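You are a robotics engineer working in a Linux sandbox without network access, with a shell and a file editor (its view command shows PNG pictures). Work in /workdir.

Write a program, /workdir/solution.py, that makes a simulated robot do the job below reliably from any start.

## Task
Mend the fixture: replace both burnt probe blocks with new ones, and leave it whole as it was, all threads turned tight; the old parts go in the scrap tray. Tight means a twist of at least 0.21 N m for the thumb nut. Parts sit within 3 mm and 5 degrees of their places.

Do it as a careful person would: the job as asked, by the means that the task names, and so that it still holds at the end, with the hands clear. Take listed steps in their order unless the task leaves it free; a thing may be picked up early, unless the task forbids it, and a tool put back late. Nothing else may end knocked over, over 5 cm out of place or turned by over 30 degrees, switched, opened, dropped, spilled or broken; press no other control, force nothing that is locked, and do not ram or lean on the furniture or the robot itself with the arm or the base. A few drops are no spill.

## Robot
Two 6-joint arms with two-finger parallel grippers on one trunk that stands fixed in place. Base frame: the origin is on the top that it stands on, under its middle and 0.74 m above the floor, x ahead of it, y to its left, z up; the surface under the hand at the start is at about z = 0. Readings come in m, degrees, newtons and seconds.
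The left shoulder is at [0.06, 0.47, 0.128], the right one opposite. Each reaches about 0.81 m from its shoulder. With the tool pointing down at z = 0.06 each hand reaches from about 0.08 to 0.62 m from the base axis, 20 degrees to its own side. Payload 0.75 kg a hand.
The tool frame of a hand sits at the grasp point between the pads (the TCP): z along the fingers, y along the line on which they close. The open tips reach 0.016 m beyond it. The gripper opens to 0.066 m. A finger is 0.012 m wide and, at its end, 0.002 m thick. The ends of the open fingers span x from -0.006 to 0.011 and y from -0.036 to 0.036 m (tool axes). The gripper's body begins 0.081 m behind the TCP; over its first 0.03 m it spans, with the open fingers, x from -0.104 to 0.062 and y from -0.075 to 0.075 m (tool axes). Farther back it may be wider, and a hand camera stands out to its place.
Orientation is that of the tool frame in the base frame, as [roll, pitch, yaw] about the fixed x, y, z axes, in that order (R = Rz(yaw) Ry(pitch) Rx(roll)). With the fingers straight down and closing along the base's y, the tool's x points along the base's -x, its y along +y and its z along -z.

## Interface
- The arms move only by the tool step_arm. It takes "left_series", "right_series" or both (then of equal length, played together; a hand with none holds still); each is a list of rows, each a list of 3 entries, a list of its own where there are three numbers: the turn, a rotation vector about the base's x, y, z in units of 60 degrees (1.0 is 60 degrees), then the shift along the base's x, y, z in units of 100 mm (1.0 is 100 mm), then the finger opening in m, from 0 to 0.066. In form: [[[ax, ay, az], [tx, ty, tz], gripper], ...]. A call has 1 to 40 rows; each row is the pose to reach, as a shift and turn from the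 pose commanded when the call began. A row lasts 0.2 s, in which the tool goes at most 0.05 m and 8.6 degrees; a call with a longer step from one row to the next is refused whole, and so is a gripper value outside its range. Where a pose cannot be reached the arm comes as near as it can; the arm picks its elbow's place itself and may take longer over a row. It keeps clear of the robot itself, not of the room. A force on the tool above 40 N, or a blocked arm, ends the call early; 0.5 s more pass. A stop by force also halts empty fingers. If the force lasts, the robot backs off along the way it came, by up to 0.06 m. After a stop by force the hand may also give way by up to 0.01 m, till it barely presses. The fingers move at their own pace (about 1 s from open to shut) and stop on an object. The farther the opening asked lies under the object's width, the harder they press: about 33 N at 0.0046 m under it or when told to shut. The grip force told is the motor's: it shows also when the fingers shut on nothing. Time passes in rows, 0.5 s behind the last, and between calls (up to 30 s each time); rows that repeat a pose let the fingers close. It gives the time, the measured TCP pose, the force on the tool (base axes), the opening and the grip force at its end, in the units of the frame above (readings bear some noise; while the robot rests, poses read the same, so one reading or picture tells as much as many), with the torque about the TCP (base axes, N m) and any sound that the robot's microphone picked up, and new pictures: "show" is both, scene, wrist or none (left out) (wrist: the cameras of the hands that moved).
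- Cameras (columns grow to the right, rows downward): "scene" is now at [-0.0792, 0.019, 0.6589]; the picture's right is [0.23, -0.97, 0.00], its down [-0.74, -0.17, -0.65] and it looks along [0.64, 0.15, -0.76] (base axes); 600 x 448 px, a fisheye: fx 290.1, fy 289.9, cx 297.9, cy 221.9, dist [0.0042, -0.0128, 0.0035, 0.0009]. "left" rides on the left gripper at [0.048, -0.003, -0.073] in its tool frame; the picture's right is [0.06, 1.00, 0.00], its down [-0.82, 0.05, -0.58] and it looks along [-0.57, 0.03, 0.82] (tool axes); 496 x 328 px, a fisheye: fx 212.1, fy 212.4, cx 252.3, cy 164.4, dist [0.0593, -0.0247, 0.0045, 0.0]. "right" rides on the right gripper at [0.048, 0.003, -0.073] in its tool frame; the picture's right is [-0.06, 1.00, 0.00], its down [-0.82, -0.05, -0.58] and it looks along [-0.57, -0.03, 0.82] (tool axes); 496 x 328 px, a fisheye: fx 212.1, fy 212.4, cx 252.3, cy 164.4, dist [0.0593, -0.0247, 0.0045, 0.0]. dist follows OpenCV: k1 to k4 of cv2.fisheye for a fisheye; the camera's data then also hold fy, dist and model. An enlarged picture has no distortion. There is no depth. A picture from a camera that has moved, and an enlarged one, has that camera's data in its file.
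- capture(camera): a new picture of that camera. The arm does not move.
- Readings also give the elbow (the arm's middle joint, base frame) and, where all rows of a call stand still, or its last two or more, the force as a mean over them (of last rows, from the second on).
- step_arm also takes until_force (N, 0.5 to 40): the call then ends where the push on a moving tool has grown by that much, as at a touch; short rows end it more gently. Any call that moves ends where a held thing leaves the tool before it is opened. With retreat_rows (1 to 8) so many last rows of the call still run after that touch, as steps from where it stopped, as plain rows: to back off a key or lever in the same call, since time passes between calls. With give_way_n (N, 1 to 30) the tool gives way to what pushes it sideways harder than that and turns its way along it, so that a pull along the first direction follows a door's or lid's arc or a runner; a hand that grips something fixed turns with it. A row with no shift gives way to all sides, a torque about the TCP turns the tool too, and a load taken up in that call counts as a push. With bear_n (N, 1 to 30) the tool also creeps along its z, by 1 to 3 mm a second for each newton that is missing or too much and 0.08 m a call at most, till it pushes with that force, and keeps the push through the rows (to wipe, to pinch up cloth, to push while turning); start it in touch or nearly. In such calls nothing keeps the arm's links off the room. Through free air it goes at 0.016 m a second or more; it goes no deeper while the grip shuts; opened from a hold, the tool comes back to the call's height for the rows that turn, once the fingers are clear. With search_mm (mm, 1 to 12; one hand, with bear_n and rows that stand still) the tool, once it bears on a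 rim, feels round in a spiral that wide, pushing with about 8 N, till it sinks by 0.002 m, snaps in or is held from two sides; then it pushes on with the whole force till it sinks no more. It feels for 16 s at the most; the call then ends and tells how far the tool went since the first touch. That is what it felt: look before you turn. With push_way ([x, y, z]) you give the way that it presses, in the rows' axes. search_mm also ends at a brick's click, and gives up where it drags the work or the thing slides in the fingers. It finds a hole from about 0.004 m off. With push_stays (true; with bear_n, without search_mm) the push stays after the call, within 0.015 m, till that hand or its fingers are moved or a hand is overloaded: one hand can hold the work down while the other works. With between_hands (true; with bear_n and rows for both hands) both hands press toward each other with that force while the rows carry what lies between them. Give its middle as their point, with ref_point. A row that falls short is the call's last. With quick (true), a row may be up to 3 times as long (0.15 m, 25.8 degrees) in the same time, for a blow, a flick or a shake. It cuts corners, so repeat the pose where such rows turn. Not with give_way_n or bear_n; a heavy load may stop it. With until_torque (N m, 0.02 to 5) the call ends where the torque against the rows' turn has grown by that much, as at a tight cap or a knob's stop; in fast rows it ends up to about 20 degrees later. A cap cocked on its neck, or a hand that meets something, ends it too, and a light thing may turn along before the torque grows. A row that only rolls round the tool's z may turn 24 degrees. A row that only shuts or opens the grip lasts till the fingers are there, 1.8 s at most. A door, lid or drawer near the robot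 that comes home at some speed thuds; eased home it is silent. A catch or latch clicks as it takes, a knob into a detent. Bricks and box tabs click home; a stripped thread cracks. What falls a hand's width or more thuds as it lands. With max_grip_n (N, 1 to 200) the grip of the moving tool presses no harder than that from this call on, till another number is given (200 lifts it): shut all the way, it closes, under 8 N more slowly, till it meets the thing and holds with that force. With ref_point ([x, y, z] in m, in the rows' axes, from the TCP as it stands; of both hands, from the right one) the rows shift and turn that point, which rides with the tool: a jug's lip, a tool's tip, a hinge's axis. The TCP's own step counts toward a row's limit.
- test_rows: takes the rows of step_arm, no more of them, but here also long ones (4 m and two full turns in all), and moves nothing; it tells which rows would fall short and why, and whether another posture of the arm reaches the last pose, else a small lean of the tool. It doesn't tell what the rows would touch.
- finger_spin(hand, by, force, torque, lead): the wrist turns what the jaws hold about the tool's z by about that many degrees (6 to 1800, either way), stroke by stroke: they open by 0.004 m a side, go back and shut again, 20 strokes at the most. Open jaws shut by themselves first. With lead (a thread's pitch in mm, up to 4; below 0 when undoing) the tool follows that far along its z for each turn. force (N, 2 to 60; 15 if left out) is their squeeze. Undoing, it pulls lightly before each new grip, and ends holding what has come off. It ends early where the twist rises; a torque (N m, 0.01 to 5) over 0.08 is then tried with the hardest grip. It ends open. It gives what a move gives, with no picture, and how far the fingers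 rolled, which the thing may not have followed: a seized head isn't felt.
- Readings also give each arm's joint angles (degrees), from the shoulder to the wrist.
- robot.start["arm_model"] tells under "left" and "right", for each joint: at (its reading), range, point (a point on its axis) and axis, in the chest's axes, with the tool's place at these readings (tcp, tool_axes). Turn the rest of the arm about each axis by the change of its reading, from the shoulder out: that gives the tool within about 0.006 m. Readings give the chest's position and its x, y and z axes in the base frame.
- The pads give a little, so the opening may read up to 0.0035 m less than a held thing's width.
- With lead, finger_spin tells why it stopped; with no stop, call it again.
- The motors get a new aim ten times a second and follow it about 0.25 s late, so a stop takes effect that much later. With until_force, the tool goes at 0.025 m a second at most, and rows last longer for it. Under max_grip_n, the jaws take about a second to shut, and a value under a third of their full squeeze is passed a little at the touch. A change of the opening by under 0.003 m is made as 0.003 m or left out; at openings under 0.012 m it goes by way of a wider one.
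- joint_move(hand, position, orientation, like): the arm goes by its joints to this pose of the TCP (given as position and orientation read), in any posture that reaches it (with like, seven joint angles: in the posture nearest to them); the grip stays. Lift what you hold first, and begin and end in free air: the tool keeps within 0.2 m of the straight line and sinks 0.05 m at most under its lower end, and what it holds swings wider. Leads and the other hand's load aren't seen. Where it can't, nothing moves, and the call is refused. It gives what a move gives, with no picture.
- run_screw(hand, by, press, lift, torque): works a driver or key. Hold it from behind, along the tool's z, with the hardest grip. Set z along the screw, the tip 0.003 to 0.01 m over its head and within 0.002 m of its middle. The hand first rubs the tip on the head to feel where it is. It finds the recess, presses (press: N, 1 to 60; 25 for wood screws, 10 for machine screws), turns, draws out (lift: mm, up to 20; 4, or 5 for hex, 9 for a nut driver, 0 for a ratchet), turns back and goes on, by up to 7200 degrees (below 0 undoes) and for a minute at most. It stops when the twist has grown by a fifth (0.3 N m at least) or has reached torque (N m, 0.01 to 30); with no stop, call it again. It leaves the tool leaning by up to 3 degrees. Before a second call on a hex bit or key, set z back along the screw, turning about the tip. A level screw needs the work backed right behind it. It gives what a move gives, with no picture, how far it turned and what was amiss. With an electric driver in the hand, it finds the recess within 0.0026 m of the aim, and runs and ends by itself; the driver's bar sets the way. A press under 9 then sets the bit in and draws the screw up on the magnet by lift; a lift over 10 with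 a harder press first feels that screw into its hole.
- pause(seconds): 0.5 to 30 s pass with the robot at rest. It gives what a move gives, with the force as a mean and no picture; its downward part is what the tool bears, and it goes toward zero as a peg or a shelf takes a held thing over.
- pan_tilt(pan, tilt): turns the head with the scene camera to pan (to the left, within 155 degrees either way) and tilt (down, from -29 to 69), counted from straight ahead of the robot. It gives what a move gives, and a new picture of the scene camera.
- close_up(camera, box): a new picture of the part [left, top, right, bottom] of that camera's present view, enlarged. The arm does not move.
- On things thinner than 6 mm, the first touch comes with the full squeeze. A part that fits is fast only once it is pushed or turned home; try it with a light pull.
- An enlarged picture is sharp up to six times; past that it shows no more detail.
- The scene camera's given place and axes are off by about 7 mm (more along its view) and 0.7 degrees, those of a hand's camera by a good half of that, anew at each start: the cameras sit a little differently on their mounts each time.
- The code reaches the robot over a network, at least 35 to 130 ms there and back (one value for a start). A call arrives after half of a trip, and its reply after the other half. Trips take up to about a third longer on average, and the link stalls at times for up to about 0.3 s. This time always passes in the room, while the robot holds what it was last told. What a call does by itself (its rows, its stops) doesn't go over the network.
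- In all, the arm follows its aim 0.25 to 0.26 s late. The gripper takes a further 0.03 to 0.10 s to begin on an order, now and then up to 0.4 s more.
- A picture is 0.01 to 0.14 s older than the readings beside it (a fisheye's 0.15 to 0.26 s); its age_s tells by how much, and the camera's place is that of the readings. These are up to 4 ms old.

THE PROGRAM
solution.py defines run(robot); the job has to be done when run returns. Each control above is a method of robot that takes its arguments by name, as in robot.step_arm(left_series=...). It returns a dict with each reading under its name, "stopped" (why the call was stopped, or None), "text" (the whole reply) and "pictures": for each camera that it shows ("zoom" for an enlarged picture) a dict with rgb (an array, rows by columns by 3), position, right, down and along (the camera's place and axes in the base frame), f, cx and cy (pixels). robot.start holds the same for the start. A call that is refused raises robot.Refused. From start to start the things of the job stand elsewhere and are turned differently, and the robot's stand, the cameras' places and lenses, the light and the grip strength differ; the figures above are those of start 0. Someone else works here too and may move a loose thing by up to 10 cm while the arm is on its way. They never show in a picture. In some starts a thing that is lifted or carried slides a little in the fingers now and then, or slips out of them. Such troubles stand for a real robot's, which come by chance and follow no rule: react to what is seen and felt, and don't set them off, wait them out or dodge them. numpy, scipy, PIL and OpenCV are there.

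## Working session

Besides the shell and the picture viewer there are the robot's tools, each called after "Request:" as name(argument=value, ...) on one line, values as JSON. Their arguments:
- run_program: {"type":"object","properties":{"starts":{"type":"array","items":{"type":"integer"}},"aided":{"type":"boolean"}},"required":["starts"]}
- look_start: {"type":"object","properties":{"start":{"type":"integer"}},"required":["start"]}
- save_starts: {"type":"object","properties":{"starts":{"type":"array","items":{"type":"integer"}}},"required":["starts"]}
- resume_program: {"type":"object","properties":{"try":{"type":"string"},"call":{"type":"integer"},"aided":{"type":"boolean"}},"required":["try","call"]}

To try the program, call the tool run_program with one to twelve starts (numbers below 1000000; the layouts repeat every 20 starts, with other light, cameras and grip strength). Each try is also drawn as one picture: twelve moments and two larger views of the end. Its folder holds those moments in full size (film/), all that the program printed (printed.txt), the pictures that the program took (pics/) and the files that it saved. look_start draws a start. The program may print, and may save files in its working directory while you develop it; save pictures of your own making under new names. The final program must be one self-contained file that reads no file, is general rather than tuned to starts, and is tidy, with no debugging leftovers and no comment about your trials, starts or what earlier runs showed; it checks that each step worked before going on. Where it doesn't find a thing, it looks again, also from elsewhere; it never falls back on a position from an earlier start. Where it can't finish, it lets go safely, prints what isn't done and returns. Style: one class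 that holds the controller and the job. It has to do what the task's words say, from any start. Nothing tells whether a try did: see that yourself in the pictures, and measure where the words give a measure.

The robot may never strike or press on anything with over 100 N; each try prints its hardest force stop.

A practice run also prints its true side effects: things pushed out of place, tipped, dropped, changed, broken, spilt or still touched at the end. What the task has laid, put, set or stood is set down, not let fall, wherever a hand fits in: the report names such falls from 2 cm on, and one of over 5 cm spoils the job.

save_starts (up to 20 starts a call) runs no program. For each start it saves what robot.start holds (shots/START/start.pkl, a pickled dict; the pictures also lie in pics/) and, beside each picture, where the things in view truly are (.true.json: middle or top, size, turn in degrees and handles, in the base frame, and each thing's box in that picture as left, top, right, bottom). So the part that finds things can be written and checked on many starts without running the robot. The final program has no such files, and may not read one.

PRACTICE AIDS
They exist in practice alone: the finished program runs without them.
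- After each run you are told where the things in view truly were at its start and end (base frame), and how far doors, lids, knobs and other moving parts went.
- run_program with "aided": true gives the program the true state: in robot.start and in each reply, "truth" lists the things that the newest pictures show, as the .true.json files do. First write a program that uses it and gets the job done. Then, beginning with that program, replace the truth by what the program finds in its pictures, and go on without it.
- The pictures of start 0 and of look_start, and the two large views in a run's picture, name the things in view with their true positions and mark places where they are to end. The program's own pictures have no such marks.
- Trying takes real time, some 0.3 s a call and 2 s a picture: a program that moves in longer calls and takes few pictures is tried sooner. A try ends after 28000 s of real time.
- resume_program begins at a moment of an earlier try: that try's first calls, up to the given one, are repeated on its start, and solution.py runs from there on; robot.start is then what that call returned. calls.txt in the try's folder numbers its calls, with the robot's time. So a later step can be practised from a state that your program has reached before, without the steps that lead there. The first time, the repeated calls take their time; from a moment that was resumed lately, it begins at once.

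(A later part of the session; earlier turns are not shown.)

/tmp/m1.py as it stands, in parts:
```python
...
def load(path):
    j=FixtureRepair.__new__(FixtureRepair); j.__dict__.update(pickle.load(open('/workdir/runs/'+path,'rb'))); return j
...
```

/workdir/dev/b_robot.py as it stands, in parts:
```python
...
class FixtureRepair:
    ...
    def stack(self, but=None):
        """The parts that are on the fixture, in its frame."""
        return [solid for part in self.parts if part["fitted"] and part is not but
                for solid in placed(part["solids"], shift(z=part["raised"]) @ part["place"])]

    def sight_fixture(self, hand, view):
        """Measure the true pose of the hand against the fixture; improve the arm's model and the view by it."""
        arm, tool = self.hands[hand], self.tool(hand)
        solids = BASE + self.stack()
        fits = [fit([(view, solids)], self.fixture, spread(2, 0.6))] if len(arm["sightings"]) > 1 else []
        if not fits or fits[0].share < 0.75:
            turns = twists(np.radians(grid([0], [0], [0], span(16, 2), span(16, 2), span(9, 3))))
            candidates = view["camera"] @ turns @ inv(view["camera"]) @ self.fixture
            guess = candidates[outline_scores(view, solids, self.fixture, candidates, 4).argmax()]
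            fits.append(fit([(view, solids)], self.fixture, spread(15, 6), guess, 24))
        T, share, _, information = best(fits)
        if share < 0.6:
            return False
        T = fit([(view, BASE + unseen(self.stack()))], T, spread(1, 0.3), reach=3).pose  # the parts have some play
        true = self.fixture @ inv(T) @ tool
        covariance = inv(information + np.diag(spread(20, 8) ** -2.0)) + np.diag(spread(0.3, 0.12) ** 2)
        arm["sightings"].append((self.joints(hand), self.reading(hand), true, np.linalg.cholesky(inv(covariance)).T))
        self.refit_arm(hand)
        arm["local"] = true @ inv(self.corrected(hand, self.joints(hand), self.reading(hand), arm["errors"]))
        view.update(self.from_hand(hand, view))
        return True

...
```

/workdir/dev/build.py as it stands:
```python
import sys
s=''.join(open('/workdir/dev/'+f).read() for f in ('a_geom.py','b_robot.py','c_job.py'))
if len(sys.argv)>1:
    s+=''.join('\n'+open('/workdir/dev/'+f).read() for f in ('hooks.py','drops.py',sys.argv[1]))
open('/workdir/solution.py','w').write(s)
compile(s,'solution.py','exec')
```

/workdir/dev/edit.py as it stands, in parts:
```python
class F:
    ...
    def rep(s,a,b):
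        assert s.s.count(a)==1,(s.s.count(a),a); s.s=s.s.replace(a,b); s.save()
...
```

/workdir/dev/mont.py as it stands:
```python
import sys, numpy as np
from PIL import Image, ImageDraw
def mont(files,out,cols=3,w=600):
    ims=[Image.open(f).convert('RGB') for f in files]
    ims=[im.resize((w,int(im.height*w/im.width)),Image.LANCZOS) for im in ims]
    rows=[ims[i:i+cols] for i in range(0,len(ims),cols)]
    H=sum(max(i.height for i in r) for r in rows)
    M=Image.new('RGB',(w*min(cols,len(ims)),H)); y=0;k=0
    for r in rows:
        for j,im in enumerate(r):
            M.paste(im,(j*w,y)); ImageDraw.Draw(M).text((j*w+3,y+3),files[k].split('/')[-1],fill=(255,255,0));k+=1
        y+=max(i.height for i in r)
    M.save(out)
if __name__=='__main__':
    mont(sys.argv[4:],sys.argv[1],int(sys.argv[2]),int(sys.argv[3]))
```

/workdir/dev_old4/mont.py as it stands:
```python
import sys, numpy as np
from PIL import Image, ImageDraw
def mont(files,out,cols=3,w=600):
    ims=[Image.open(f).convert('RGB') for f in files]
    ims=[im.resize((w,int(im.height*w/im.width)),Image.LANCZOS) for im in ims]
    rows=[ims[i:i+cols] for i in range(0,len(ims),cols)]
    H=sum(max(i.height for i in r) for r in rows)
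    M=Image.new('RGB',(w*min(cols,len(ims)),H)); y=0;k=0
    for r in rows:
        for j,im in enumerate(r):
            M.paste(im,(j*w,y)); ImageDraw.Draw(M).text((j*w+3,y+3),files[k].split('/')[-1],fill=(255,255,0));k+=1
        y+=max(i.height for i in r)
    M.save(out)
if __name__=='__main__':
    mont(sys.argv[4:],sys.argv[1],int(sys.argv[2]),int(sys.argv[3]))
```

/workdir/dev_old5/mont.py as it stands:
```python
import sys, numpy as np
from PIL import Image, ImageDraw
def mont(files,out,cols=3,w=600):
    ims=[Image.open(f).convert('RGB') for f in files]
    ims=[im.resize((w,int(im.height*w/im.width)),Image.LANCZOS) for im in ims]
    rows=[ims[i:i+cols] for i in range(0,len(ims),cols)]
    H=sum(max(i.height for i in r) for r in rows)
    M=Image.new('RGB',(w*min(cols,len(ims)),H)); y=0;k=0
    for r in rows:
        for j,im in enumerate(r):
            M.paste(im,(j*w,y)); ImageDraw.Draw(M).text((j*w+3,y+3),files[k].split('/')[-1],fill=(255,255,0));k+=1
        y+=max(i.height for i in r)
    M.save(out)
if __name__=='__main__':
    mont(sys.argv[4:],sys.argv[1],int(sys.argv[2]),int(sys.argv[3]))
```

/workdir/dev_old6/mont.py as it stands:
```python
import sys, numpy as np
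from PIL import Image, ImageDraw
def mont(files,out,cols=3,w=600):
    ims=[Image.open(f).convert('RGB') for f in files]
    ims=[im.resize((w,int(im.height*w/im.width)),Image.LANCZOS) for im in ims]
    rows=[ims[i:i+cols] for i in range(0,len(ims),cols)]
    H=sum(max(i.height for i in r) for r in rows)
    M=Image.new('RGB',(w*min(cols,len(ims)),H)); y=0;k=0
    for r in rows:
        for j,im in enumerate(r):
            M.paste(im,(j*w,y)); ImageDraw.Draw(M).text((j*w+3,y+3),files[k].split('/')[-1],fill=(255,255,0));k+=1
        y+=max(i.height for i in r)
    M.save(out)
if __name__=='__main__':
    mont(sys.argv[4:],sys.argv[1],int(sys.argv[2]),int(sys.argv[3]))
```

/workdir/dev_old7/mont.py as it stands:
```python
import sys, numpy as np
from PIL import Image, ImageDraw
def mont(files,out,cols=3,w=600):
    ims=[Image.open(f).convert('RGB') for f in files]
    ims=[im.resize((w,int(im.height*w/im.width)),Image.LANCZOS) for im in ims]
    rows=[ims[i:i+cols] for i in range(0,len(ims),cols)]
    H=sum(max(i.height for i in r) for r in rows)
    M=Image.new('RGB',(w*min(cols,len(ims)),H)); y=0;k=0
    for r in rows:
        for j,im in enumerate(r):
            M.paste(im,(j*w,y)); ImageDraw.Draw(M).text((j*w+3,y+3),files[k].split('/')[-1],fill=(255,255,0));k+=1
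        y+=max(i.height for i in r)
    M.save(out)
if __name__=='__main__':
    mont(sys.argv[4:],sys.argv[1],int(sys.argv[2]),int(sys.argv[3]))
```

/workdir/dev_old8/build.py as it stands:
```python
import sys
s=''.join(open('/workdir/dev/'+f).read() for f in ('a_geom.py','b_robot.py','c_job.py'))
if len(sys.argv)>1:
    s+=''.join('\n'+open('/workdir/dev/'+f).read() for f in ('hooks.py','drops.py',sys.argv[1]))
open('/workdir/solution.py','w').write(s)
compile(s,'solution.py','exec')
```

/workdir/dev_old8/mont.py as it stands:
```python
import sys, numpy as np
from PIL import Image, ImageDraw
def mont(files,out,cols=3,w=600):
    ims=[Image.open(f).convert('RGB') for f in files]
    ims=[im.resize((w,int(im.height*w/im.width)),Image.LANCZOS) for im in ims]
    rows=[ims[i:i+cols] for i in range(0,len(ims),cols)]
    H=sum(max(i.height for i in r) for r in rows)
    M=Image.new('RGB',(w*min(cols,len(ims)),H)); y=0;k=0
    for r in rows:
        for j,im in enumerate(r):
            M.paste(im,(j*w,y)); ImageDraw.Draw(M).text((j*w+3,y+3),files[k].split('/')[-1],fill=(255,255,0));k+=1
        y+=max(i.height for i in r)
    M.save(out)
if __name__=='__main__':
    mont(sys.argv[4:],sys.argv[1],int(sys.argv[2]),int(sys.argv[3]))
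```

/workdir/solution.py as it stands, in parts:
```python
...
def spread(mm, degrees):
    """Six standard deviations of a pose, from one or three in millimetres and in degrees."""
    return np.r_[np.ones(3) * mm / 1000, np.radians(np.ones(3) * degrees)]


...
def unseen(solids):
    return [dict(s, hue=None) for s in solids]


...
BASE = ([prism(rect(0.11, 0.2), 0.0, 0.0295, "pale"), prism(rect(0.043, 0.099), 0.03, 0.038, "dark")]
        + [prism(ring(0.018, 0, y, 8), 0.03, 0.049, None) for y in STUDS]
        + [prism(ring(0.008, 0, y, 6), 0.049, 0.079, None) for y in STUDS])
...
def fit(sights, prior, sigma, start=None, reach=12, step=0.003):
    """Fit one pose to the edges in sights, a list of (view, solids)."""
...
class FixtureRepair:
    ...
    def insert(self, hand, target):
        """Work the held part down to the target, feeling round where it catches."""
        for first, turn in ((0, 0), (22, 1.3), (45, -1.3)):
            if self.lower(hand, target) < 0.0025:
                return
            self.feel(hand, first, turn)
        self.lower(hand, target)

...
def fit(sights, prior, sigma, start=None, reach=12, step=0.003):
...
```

```bash
cd /workdir; cat dev/hooks.py; ls runs/056_start100/fits | head; ls runs/056_start100/views | head; grep -n -i "made out" -B14 -A3 runs/056_start100/log.txt | cut -c1-200 | head -90
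```

```text
# ---- dev hooks
import pickle, time, os
np.set_printoptions(precision=2, suppress=True, linewidth=170)
LOG = []
def show(T):
    v = untwist(T) if np.ndim(T) == 2 else T
    return np.round(np.r_[v[:3] * 1000, np.degrees(v[3:])], 2)
_fit = fit
NCALL = [0, 0]
def fit(sights, prior, sigma, start=None, reach=12, step=0.003):
    F = _fit(sights, prior, sigma, start, reach, step)
    T, share = F[:2]
    import sys
    who = sys._getframe(1).f_code.co_name
    if who == '<genexpr>': return F
    NCALL[1] += 1
    print(f'   [{NCALL[0]}] fit#{NCALL[1]} {who} share {share:.2f} d', show(inv(prior) @ T), *([show(T)[:3].round(), f'lean {lean(T):.0f} merit {F.merit:.2f}'] if who == 'sight_loose' else []))
    os.makedirs('fits', exist_ok=True)
    for k, (view, solids) in enumerate(sights):
        im = cv2.resize(view['rgb'], None, fx=1.5, fy=1.5, interpolation=cv2.INTER_CUBIC)
        P, uv, n, hues, o, _ = visible_edges(view, solids, T, step)
        if len(P):
            d, sc = seek_edges(view, uv, n, o, hues, 2.5)
            for p, dd, s in zip(uv, d, sc):
                col = (0, 255, 0) if abs(dd) < .6 and s > .08 else (255, 255, 0) if abs(dd) < 1.3 and s > .08 else (255, 0, 0)
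                cv2.circle(im, tuple(int(v) for v in np.round(((p + .5) * 1.5 - .5) * 16)), 16, col, -1, cv2.LINE_AA, 4)
        cv2.imwrite(f'fits/{NCALL[1]:03d}_{k}.jpg', im[..., ::-1])
    pickle.dump((sights, prior, sigma, start, reach, step), open(f'fits/{NCALL[1]:03d}.pkl', 'wb'))
    return F
_call = FixtureRepair.call
def call(self, control, **k):
    r = _call(self, control, **k)
    NCALL[0] += 1
    self.ncall = NCALL[0]
    LOG.append((control, k, {a: b for a, b in r.items() if a != 'pictures'}))
    if r.get('stopped'): print(f'   [{NCALL[0]}] STOPPED', control, r['stopped'][:90])
    std = ('left_', 'right_', 'chest', 'head pan', 'time_s', 'left joints', 'right joints')
    extra = [l for l in r['text'].split('\n') if not l.startswith(std) and 'times; it has' not in l and not l.startswith(('stops so far', 'stopped in row'))]
    if extra and control not in ('capture', 'test_rows'): print(f'   [{NCALL[0]}] {control}:', ' | '.join(extra)[:400])
    return r
FixtureRepair.call = call
_shake = FixtureRepair.shake
def _wrap_settle(f):
    def g(self, hand, target, *a, **k):
        n0 = NCALL[0]
        f(self, hand, target, *a, **k); ok = True
        print(f'   [{NCALL[0]}] t={self.state["time_s"]} settle {hand} n={NCALL[0]-n0} ok={ok} miss', show(gap(self.tool(hand), target)))
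        return ok
    return g
FixtureRepair.settle = _wrap_settle(FixtureRepair.settle)
def dump(job):
    pickle.dump(LOG, open('log.pkl', 'wb'))
    pickle.dump({k: v for k, v in job.__dict__.items() if k != 'robot'}, open('job.pkl', 'wb'))
def restore(robot, path, base=None):
    job = FixtureRepair.__new__(FixtureRepair)
    job.__dict__.update(pickle.load(open('/workdir/runs/' + path, 'rb')))
    job.robot = robot
    NCALL[0] = getattr(job, 'ncall', 0) if base is None else base
    for p in job.parts:
        hue = p['solids'][0]['hue']; p.update(KINDS[p['kind']])
        if not hue: p['solids'] = unseen(p['solids'])
    if not hasattr(job, 'random'):
        job.random = np.random.default_rng(0); job.to_do = ['x'] * 5
        job.block_tray = dict(BLOCK_TRAY, pose=job.block_tray, seen=True)
        for a in job.hands.values(): a['doubt'] = np.inf
    if not hasattr(job, 'headroom'):
        tall = np.pad(job.tall, ((50, 0), (0, 0)), constant_values=1); job.mat = np.pad(job.mat, ((50, 0), (0, 0)))
        job.headroom = cv2.distanceTransform(1 - tall, cv2.DIST_L2, 5) * CELL
    for a in job.hands.values(): a['limits'][2], a['limits'][4, 0] = (0.35, 2.65), 0.3
    for p in job.parts: p.setdefault('inverted', False); p.setdefault('balked', None)
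    job.snags = getattr(job, 'snags', [])
    job.scrap_tray['solids'] = SCRAP_TRAY['solids']
    job.state = dict(robot.start) if 'left_position' in robot.start else job.state
    return job

def tell(j,h,tag=''):
    r=j.state
    print(f'  [{NCALL[0]}]',tag,'t',r['time_s'],'q',r[h+'_joint angles'],'w',j.width(h),'F',r[h+'_finger_force'],r[h+'_wrist_force'],r[h+'_wrist_torque'],'lag',show(gap(j.reading(h),j.hands[h]['rest'])))

def checkpoint(j, tag=''):
    os.makedirs('ck', exist_ok=True)
    pickle.dump({k: v for k, v in j.__dict__.items() if k != 'robot'}, open(f'ck/{NCALL[0]}.pkl', 'wb'))
    print(f'== [{NCALL[0]}] t={j.state["time_s"]} {tag}')
def _ck(name):
    f = getattr(FixtureRepair, name, None)
    if f is None: return
    def g(self, *a, **k):
        r = f(self, *a, **k)
        checkpoint(self, f'{name} {[x["kind"] if isinstance(x, dict) else x for x in a if isinstance(x, (str, dict))]} -> {r if isinstance(r, (bool, str)) else ""}')
        return r
    setattr(FixtureRepair, name, g)
for _n in ('unscrew', 'set_down', 'take_off', 'get_ready', 'pick_up', 'put_on', 'straddle', 'set_aside', 'scrap', 'put_back', 'screw_down', 'look_for', 'free_hands', 'find_burnt', 'drag', 'turn_over'): _ck(_n)
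def _after(name, say):
    f = getattr(FixtureRepair, name)
    def g(self, *a, **k):
        r = f(self, *a, **k)
        print(f'   [{NCALL[0]}] {name}', say(self, r, *a))
        return r
    setattr(FixtureRepair, name, g)
def _inhand(j, h):
    a = j.hands[h]
    g = inv(a['grasp']) @ (TIPS if a['part']['kind'] != 'nut' else shift(z=TIP))
    return f"tips in part {show(g)[:3]} pitch {pitch(g):.1f} heading {heading(g):.1f}"
_after('sight_held', lambda j, r, h, v: _inhand(j, h))
_after('sight_seated', lambda j, r, v, p: f"{p['kind']} {r} raised {p['raised'] * 1000:.1f}")
_after('choose_landing', lambda j, r, h, s: f'{show(r)[:2]} lean {lean(r):.0f} tool pitch {pitch(j.landing_pose(h, r)):.0f} heading {heading(j.landing_pose(h, r)):.0f}')
_after('choose_grasp', lambda j, r, h, p, g: r and f'{show(r[0])[:3]} pitch {pitch(r[0]):.0f} heading {heading(r[0]):.0f} roll {np.degrees(np.arcsin(r[0][2, 1])):.0f} need {pitch(inv(p["pose"]) @ r[0]):.0f} {r[1:]}')
_after('search_view', lambda j, r, v, p, n: f"{p['kind']} {r} {show(p['pose'])[:3]} lean {lean(p['pose']):.0f} heading {heading(p['pose']):.0f}")
_after('lower', lambda j, r, h, t: f'{r * 1000:.1f} lag {j.lag(h) * 1000:.1f}')
_after('feel', lambda j, r, h, *a: f'z {j.tool(h)[2, 3] * 1000:.1f} lag {j.lag(h) * 1000:.1f}')
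_after('insert', lambda j, r, h, t: f'{show(gap(j.tool(h), t))} lag {j.lag(h) * 1000:.1f}')
_after('find_fixture', lambda j, r: f'{show(j.fixture)} head {show(j.head)}')
_after('find_trays', lambda j, r: f"{show(j.block_tray['pose'])} {show(j.scrap_tray['pose'])}")
_after('calibrate_arm', lambda j, r, h: f"{h} {np.degrees(j.hands[h]['errors'][:6])} {j.hands[h]['errors'][6:] * 1000}")
_after('roll_back', lambda j, r, h, n, a: f"raised {n['raised'] * 1000:.1f} off {show(gap(j.tool(h), j.grasp_pose(h, n, j.where(n))))[:3]} lean {lean(j.tool(h)):.1f}")

_search = FixtureRepair.search_view
def search_view(self, view, part, near):
    os.makedirs('views', exist_ok=True)
    pickle.dump((view, dict(part), near, {k: v for k, v in self.__dict__.items() if k not in ('robot', 'state', 'lens', 'mat', 'tall', 'headroom')}), open(f'views/{NCALL[0]}_{part["kind"][:5]}.pkl', 'wb'))
    return _search(self, view, part, near)
FixtureRepair.search_view = search_view
001.pkl
001_0.jpg
001_1.jpg
002.pkl
002_0.jpg
002_1.jpg
003.pkl
003_0.jpg
004.pkl
004_0.jpg
124_nut.pkl
151_nest .pkl
228_guide.pkl
262_burnt.pkl
275_scrap.pkl
289_burnt.pkl
289_scrap.pkl
306_scrap.pkl
320_burnt.pkl
320_scrap.pkl
96-Trouble: the guide plate left the fingers.
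97-== [169] t=412.4 free_hands [] -> 
98-   [171] fit#38 sight_fixture share 0.65 d [-0.73 -2.38 -0.09 -0.01 -0.08 -0.03]
99-   [171] fit#39 sight_fixture share 0.65 d [-0.72 -2.4  -0.09 -0.02 -0.13 -0.03]
100-   [171] fit#40 sight_fixture share 0.65 d [-0.   -0.02  0.01 -0.01 -0.01 -0.  ]
101-   [171] fit#41 sight_seated share 0.82 d [ 0.15  0.03 -3.53 -3.99 -0.13  0.41]
102-   [171] sight_seated guide plate True raised 10.5
103-== [171] t=413.9 look_for ['guide plate'] -> 
104-   [177] fit#42 sight_fixture share 0.69 d [ 0.41  1.28 -0.28  0.17  0.07  0.08]
105-   [177] fit#43 sight_fixture share 0.68 d [ 0.41  1.47 -0.32  0.19  0.11  0.09]
106-   [177] fit#44 sight_fixture share 1.00 d [ 0.01  0.35 -0.05 -0.02 -0.   -0.  ]
107-   [179] t=433.3 settle right n=2 ok=True miss [ 0.43 -0.5   0.29 -0.02  0.01 -0.22]
108-   [180] fit#45 sight_fixture share 0.56 d [ 0.13 -0.21  0.44  0.04 -0.02 -0.01]
109-   [180] fit#46 sight_fixture share 0.56 d [ 0.13 -0.21  0.45  0.04 -0.02 -0.01]
110:Trouble: the fixture can't be made out.
111-== [186] t=441.7 free_hands [] -> 
112-   [188] fit#47 sight_fixture share 0.80 d [-0.47 -0.8   0.51 -0.48  0.18 -0.04]
113-   [188] fit#48 sight_fixture share 1.00 d [-0.   -0.12  0.    0.09 -0.02 -0.06]
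114-   [188] fit#49 sight_seated share 0.85 d [ 0.06 -0.17 -2.87 -3.72 -0.12  0.31]
115-   [188] sight_seated guide plate True raised 10.1
116-== [188] t=443.2 look_for ['guide plate'] -> 
117-   [193] fit#50 sight_fixture share 0.68 d [ 0.26  0.32 -0.31  0.34 -0.05  0.06]
118-   [193] fit#51 sight_fixture share 0.68 d [ 0.27  0.36 -0.29  0.49 -0.14  0.09]
119-   [193] fit#52 sight_fixture share 1.00 d [ 0.02  0.4  -0.07  0.   -0.02  0.  ]
120-   [194] t=456.7 settle right n=1 ok=True miss [ 0.19  0.22  0.27  0.02 -0.07 -0.19]
121-   [195] fit#53 sight_fixture share 0.57 d [ 0.12  0.2   0.46 -0.09 -0.13 -0.  ]
122-   [195] fit#54 sight_fixture share 0.56 d [ 0.09 -0.59  0.6   0.09 -0.09  0.02]
123:Trouble: the fixture can't be made out.
124-== [201] t=465.1 free_hands [] -> 
125-   [203] fit#55 sight_fixture share 0.78 d [ 0.06 -0.75  0.01 -0.32 -0.1  -0.13]
126-   [203] fit#56 sight_fixture share 0.97 d [ 0.03 -0.05 -0.05  0.05  0.01 -0.03]
```

```bash
cd /workdir; cat > /tmp/sf.py <<'E'
import glob,re,collections
rows=[]
for f in sorted(glob.glob('runs/0[3-5]*/log.txt')):
    L=open(f).read().split('\n')
    by=collections.OrderedDict()
    for l in L:
        m=re.match(r'\s+\[(\d+)\] fit#(\d+) sight_fixture share ([\d.]+)',l)
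        if m: by.setdefault(int(m[1]),[]).append((int(m[2]),float(m[3])))
    for c,v in by.items():
        if min(s for _,s in v)<0.66 and max(s for _,s in v[:2])<0.66: print(f[5:-8],c,v)
        rows.append(v)
print(len(rows))
E
python3 /tmp/sf.py | head -80
```

```text
030_start40 153 [(35, 0.59), (36, 0.59)]
036_start55 394 [(108, 0.53), (109, 0.53)]
041_start90 176 [(38, 0.62), (39, 0.62), (40, 0.62)]
041_start90 188 [(45, 0.64), (46, 0.64), (47, 0.95)]
042_start90 368 [(43, 0.63), (44, 0.63), (45, 0.62)]
043_start91 220 [(21, 0.61), (22, 0.63), (23, 0.74)]
050_start91 318 [(30, 0.57), (31, 0.61), (32, 0.57)]
056_start100 171 [(38, 0.65), (39, 0.65), (40, 0.65)]
056_start100 180 [(45, 0.56), (46, 0.56)]
056_start100 195 [(53, 0.57), (54, 0.56)]
056_start100 211 [(61, 0.6), (62, 0.56), (63, 1.0)]
2519
```

```bash
cd /workdir; python3 dev/mont.py /tmp/m.png 3 600 runs/030_start40/fits/035_0.jpg runs/036_start55/fits/108_0.jpg runs/056_start100/fits/045_0.jpg runs/050_start91/fits/030_0.jpg runs/056_start100/fits/040_0.jpg runs/042_start90/fits/045_0.jpg; grep -n "fit#108 " -B6 -A8 runs/036_start55/log.txt | cut -c1-160;  grep -n "fit#35 " -B6 -A8 runs/030_start40/log.txt | cut -c1-160
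```

```text
255-   [382] t=875.6 settle right n=3 ok=True miss [-0.26 -0.66 -1.79 -0.42  0.32 -0.21]
256-   [383] fit#107 sight_held share 0.98 d [-0.07  0.06  0.25  0.07 -0.16  0.07]
257-   [383] sight_held tips in part [-0.15 -0.43  0.28] pitch 0.0 heading 90.2
258-   [384] STOPPED step_arm stopped in row 17 (right hand): the held thing left the tool; the commanded pose is now th
259-Trouble: the guide plate left the fingers.
260-== [389] t=888.3 free_hands [] -> 
261:   [394] fit#108 sight_fixture share 0.53 d [ 0.04  2.25 -1.47  0.09 -0.05  0.31]
262-   [394] fit#109 sight_fixture share 0.53 d [ 0.06  2.3  -1.58  0.19 -0.11  0.32]
263-   [394] fit#110 sight_loose share 0.95 d [ 0.   -0.    0.01 -0.13 -0.15 -0.  ] [277. -35.  49.] lean 0 merit 0.84
264-   [394] fit#111 sight_loose share 0.95 d [-0.02 -0.    0.03 -0.01  0.2  -0.  ] [277. -35.  49.] lean 1 merit 0.84
265-   [394] search_view guide plate True [276.76 -34.82  48.67] lean 0 heading 0
266-== [394] t=897.4 look_for ['guide plate'] -> 
267-   [398] fit#112 sight_loose share 0.96 d [-0.11  0.13 -0.87 -0.06  0.05  0.4 ] [277. -35.  48.] lean 0 merit 0.85
268-   [398] search_view guide plate True [276.65 -34.69  47.8 ] lean 0 heading 1
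269-   [398] choose_grasp [276.6  -30.99  65.3 ] pitch 0 heading 91 roll 0 need 0 (0.066, True)
84-   [141] fit#33 sight_fixture share 1.00 d [ 0.02  0.54  3.11  0.08 -0.02 -0.  ]
85-   [141] fit#34 sight_fixture share 1.00 d [ 0.01  0.07 -0.18 -0.04 -0.   -0.02]
86-   [142] t=339.7 settle right n=1 ok=True miss [ 0.72 -0.23  0.3   0.03 -0.04 -0.19]
87-   [144] STOPPED step_arm stopped in row 12 (right hand): the held thing left the tool; the commanded pose is now th
88-Trouble: the guide plate left the fingers.
89-== [148] t=350.4 free_hands [] -> 
90:   [153] fit#35 sight_fixture share 0.59 d [-2.62  4.61 -1.32  0.17 -0.04  0.89]
91-   [153] fit#36 sight_fixture share 0.59 d [-2.65  4.67 -1.36  0.32 -0.19  0.98]
92-   [153] fit#37 sight_loose share 0.98 d [-0.    0.01  0.01  0.01  0.02 -0.  ] [ 178. -101.   49.] lean 0 merit 0.88
93-   [153] search_view guide plate True [ 178.12 -100.6    48.82] lean 0 heading -179
94-== [153] t=358.7 look_for ['guide plate'] -> 
95-   [158] fit#38 sight_loose share 0.96 d [ 0.79  0.9  -1.54  0.05 -0.09  0.14] [ 178. -100.   47.] lean 0 merit 0.86
96-   [158] search_view guide plate True [178.34 -99.51  47.28] lean 0 heading -179
97-   [158] choose_grasp [178.27 -95.81  64.78] pitch 0 heading 91 roll 0 need 0 (0.066, True)
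98-   [161] t=376.8 settle right n=2 ok=True miss [-0.31 -0.7  -0.94 -0.2   0.03  0.23]
```

View /tmp/m.png

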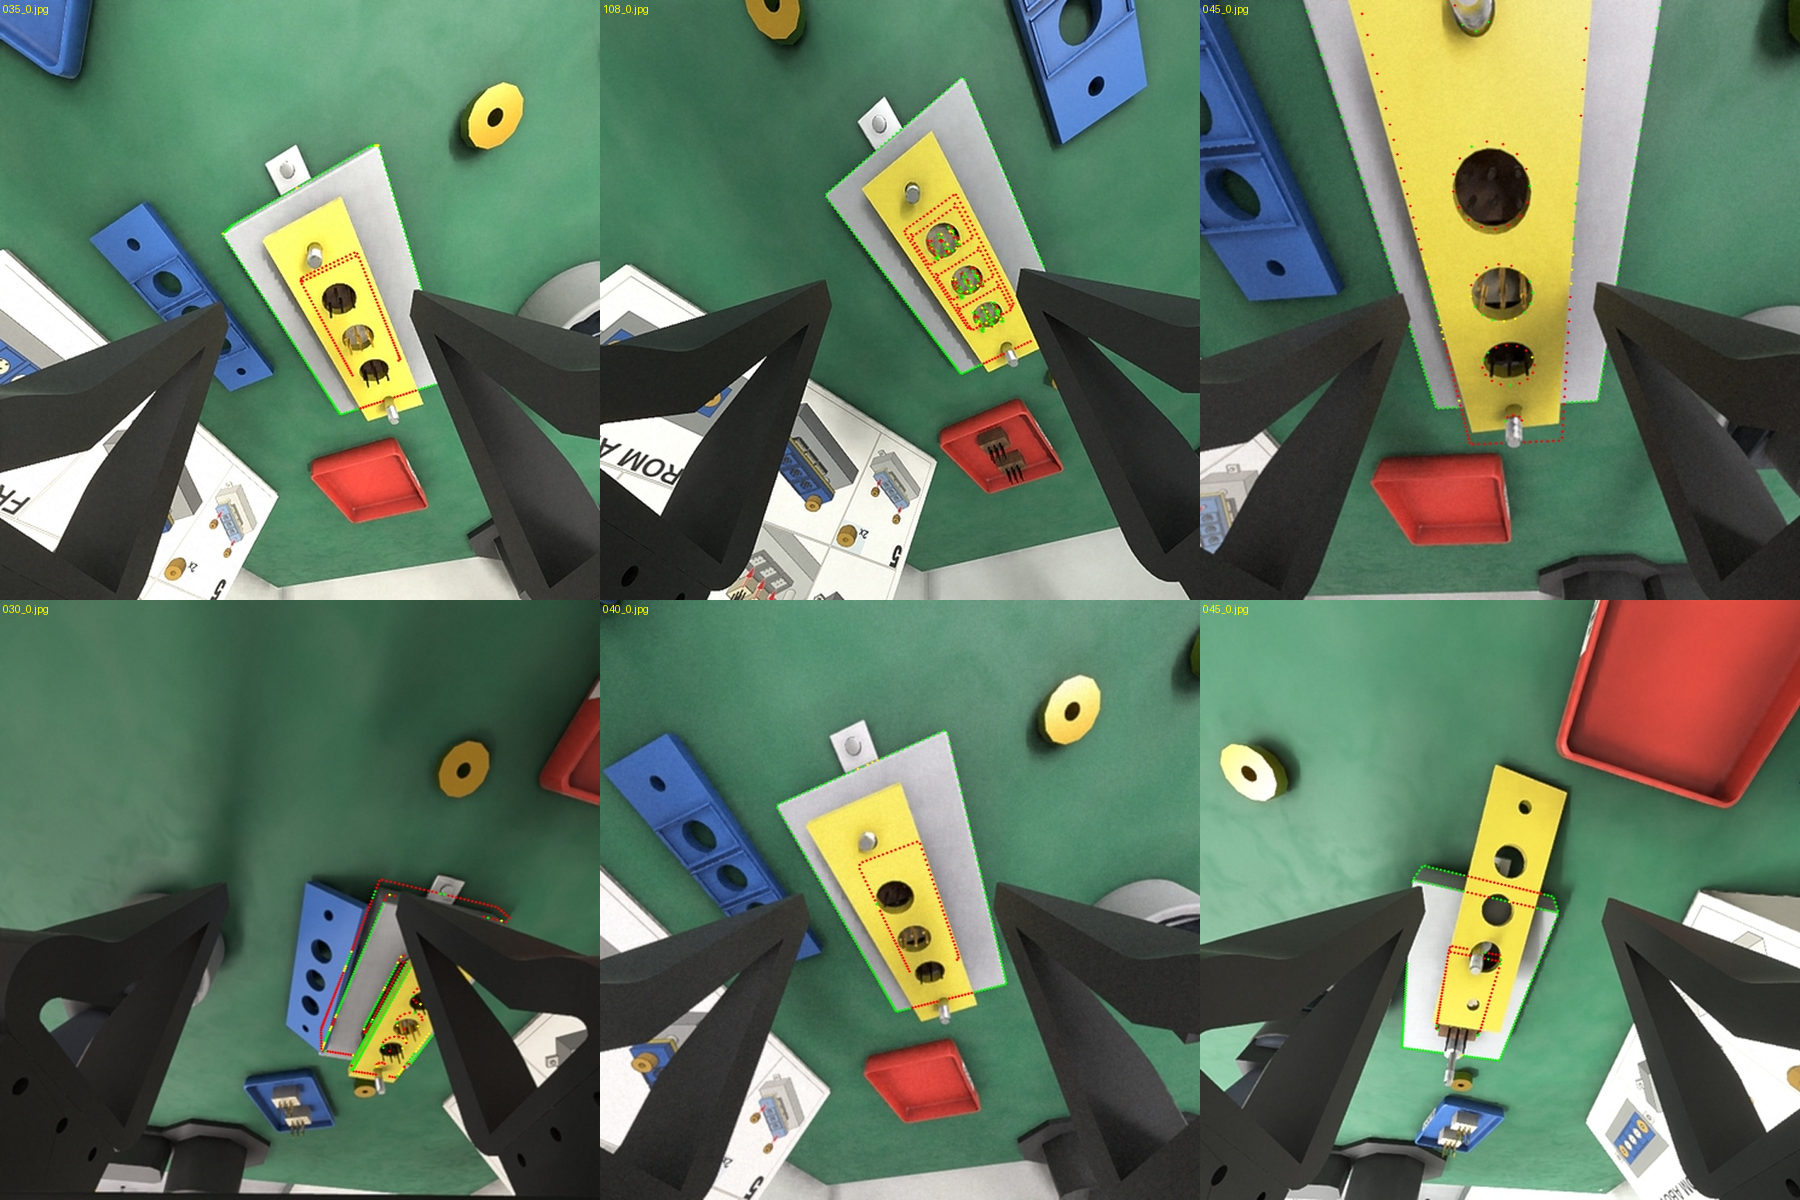

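```bash
cd /workdir/dev; python3 - <<'E'
from edit import F
f=F('b_robot.py')
f.rep('''        if share < 0.6:
            return False
        T = fit([(view, BASE + unseen(self.stack()))], T, spread(1, 0.3), reach=3).pose  # the parts have some play
        true = self.fixture @ inv(T) @ tool
''','''        base = fit([(view, BASE + unseen(self.stack()))], T, spread(1, 0.3), reach=3)  # the parts have some play
        if share < (0.45 if base.share > 0.9 else 0.6):
            return False
        true = self.fixture @ inv(base.pose) @ tool
''')
E
cat edit.py; grep -n "base.share" -B4 -A8 b_robot.py; cd ..; python3 dev/build.py; awk 'length>120' solution.py | wc -l; python3 -m pyflakes solution.py 2>&1 | head; wc solution.py; grep -n "open(\|pickle\|truth" solution.py
python3 - <<'E'
import pickle,sys
sys.path.insert(0,'/workdir')
import solution as S
for run,n in (('056_start100',45),('056_start100',53),('050_start91',30),('036_start55',108)):
    sights,prior,sigma,start,reach,step=pickle.load(open(f'/workdir/runs/{run}/fits/{n:03d}.pkl','rb'))
    F=S.fit(sights,prior,sigma,start,reach,step)
    v,sol=sights[0]
    B=S.fit([(v,S.BASE+S.unseen(sol[len(S.BASE):]))],F.pose,S.spread(1,.3),reach=3)
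    print(run,n,round(F.share,2),round(B.share,2))
E
```

```text
class F:
    def __init__(s,p): s.p='/workdir/dev/'+p; s.s=open(s.p).read()
    def rep(s,a,b):
        assert s.s.count(a)==1,(s.s.count(a),a); s.s=s.s.replace(a,b); s.save()
    def between(s,a,b,new):
        assert s.s.count(a)==1,(s.s.count(a),a); i=s.s.index(a); j=s.s.index(b,i+1); s.s=s.s[:i]+new+s.s[j:]; s.save()
    def save(s): open(s.p,'w').write(s.s)
349-            guess = candidates[outline_scores(view, solids, self.fixture, candidates, 4).argmax()]
350-            fits.append(fit([(view, solids)], self.fixture, spread(15, 6), guess, 24))
351-        T, share, _, information = best(fits)
352-        base = fit([(view, BASE + unseen(self.stack()))], T, spread(1, 0.3), reach=3)  # the parts have some play
353:        if share < (0.45 if base.share > 0.9 else 0.6):
354-            return False
355-        true = self.fixture @ inv(base.pose) @ tool
356-        covariance = inv(information + np.diag(spread(20, 8) ** -2.0)) + np.diag(spread(0.3, 0.12) ** 2)
357-        arm["sightings"].append((self.joints(hand), self.reading(hand), true, np.linalg.cholesky(inv(covariance)).T))
358-        self.refit_arm(hand)
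359-        arm["local"] = true @ inv(self.corrected(hand, self.joints(hand), self.reading(hand), arm["errors"]))
360-        view.update(self.from_hand(hand, view))
361-        return True
0
python3.13: No module named pyflakes
 1755 10774 89604 solution.py
056_start100 45 0.56 1.0
056_start100 53 0.57 1.0
050_start91 30 0.57 0.46
036_start55 108 0.53 0.61
```

```bash
cd /workdir; cp solution.py clean_057.py
```

```text
(no output)
```

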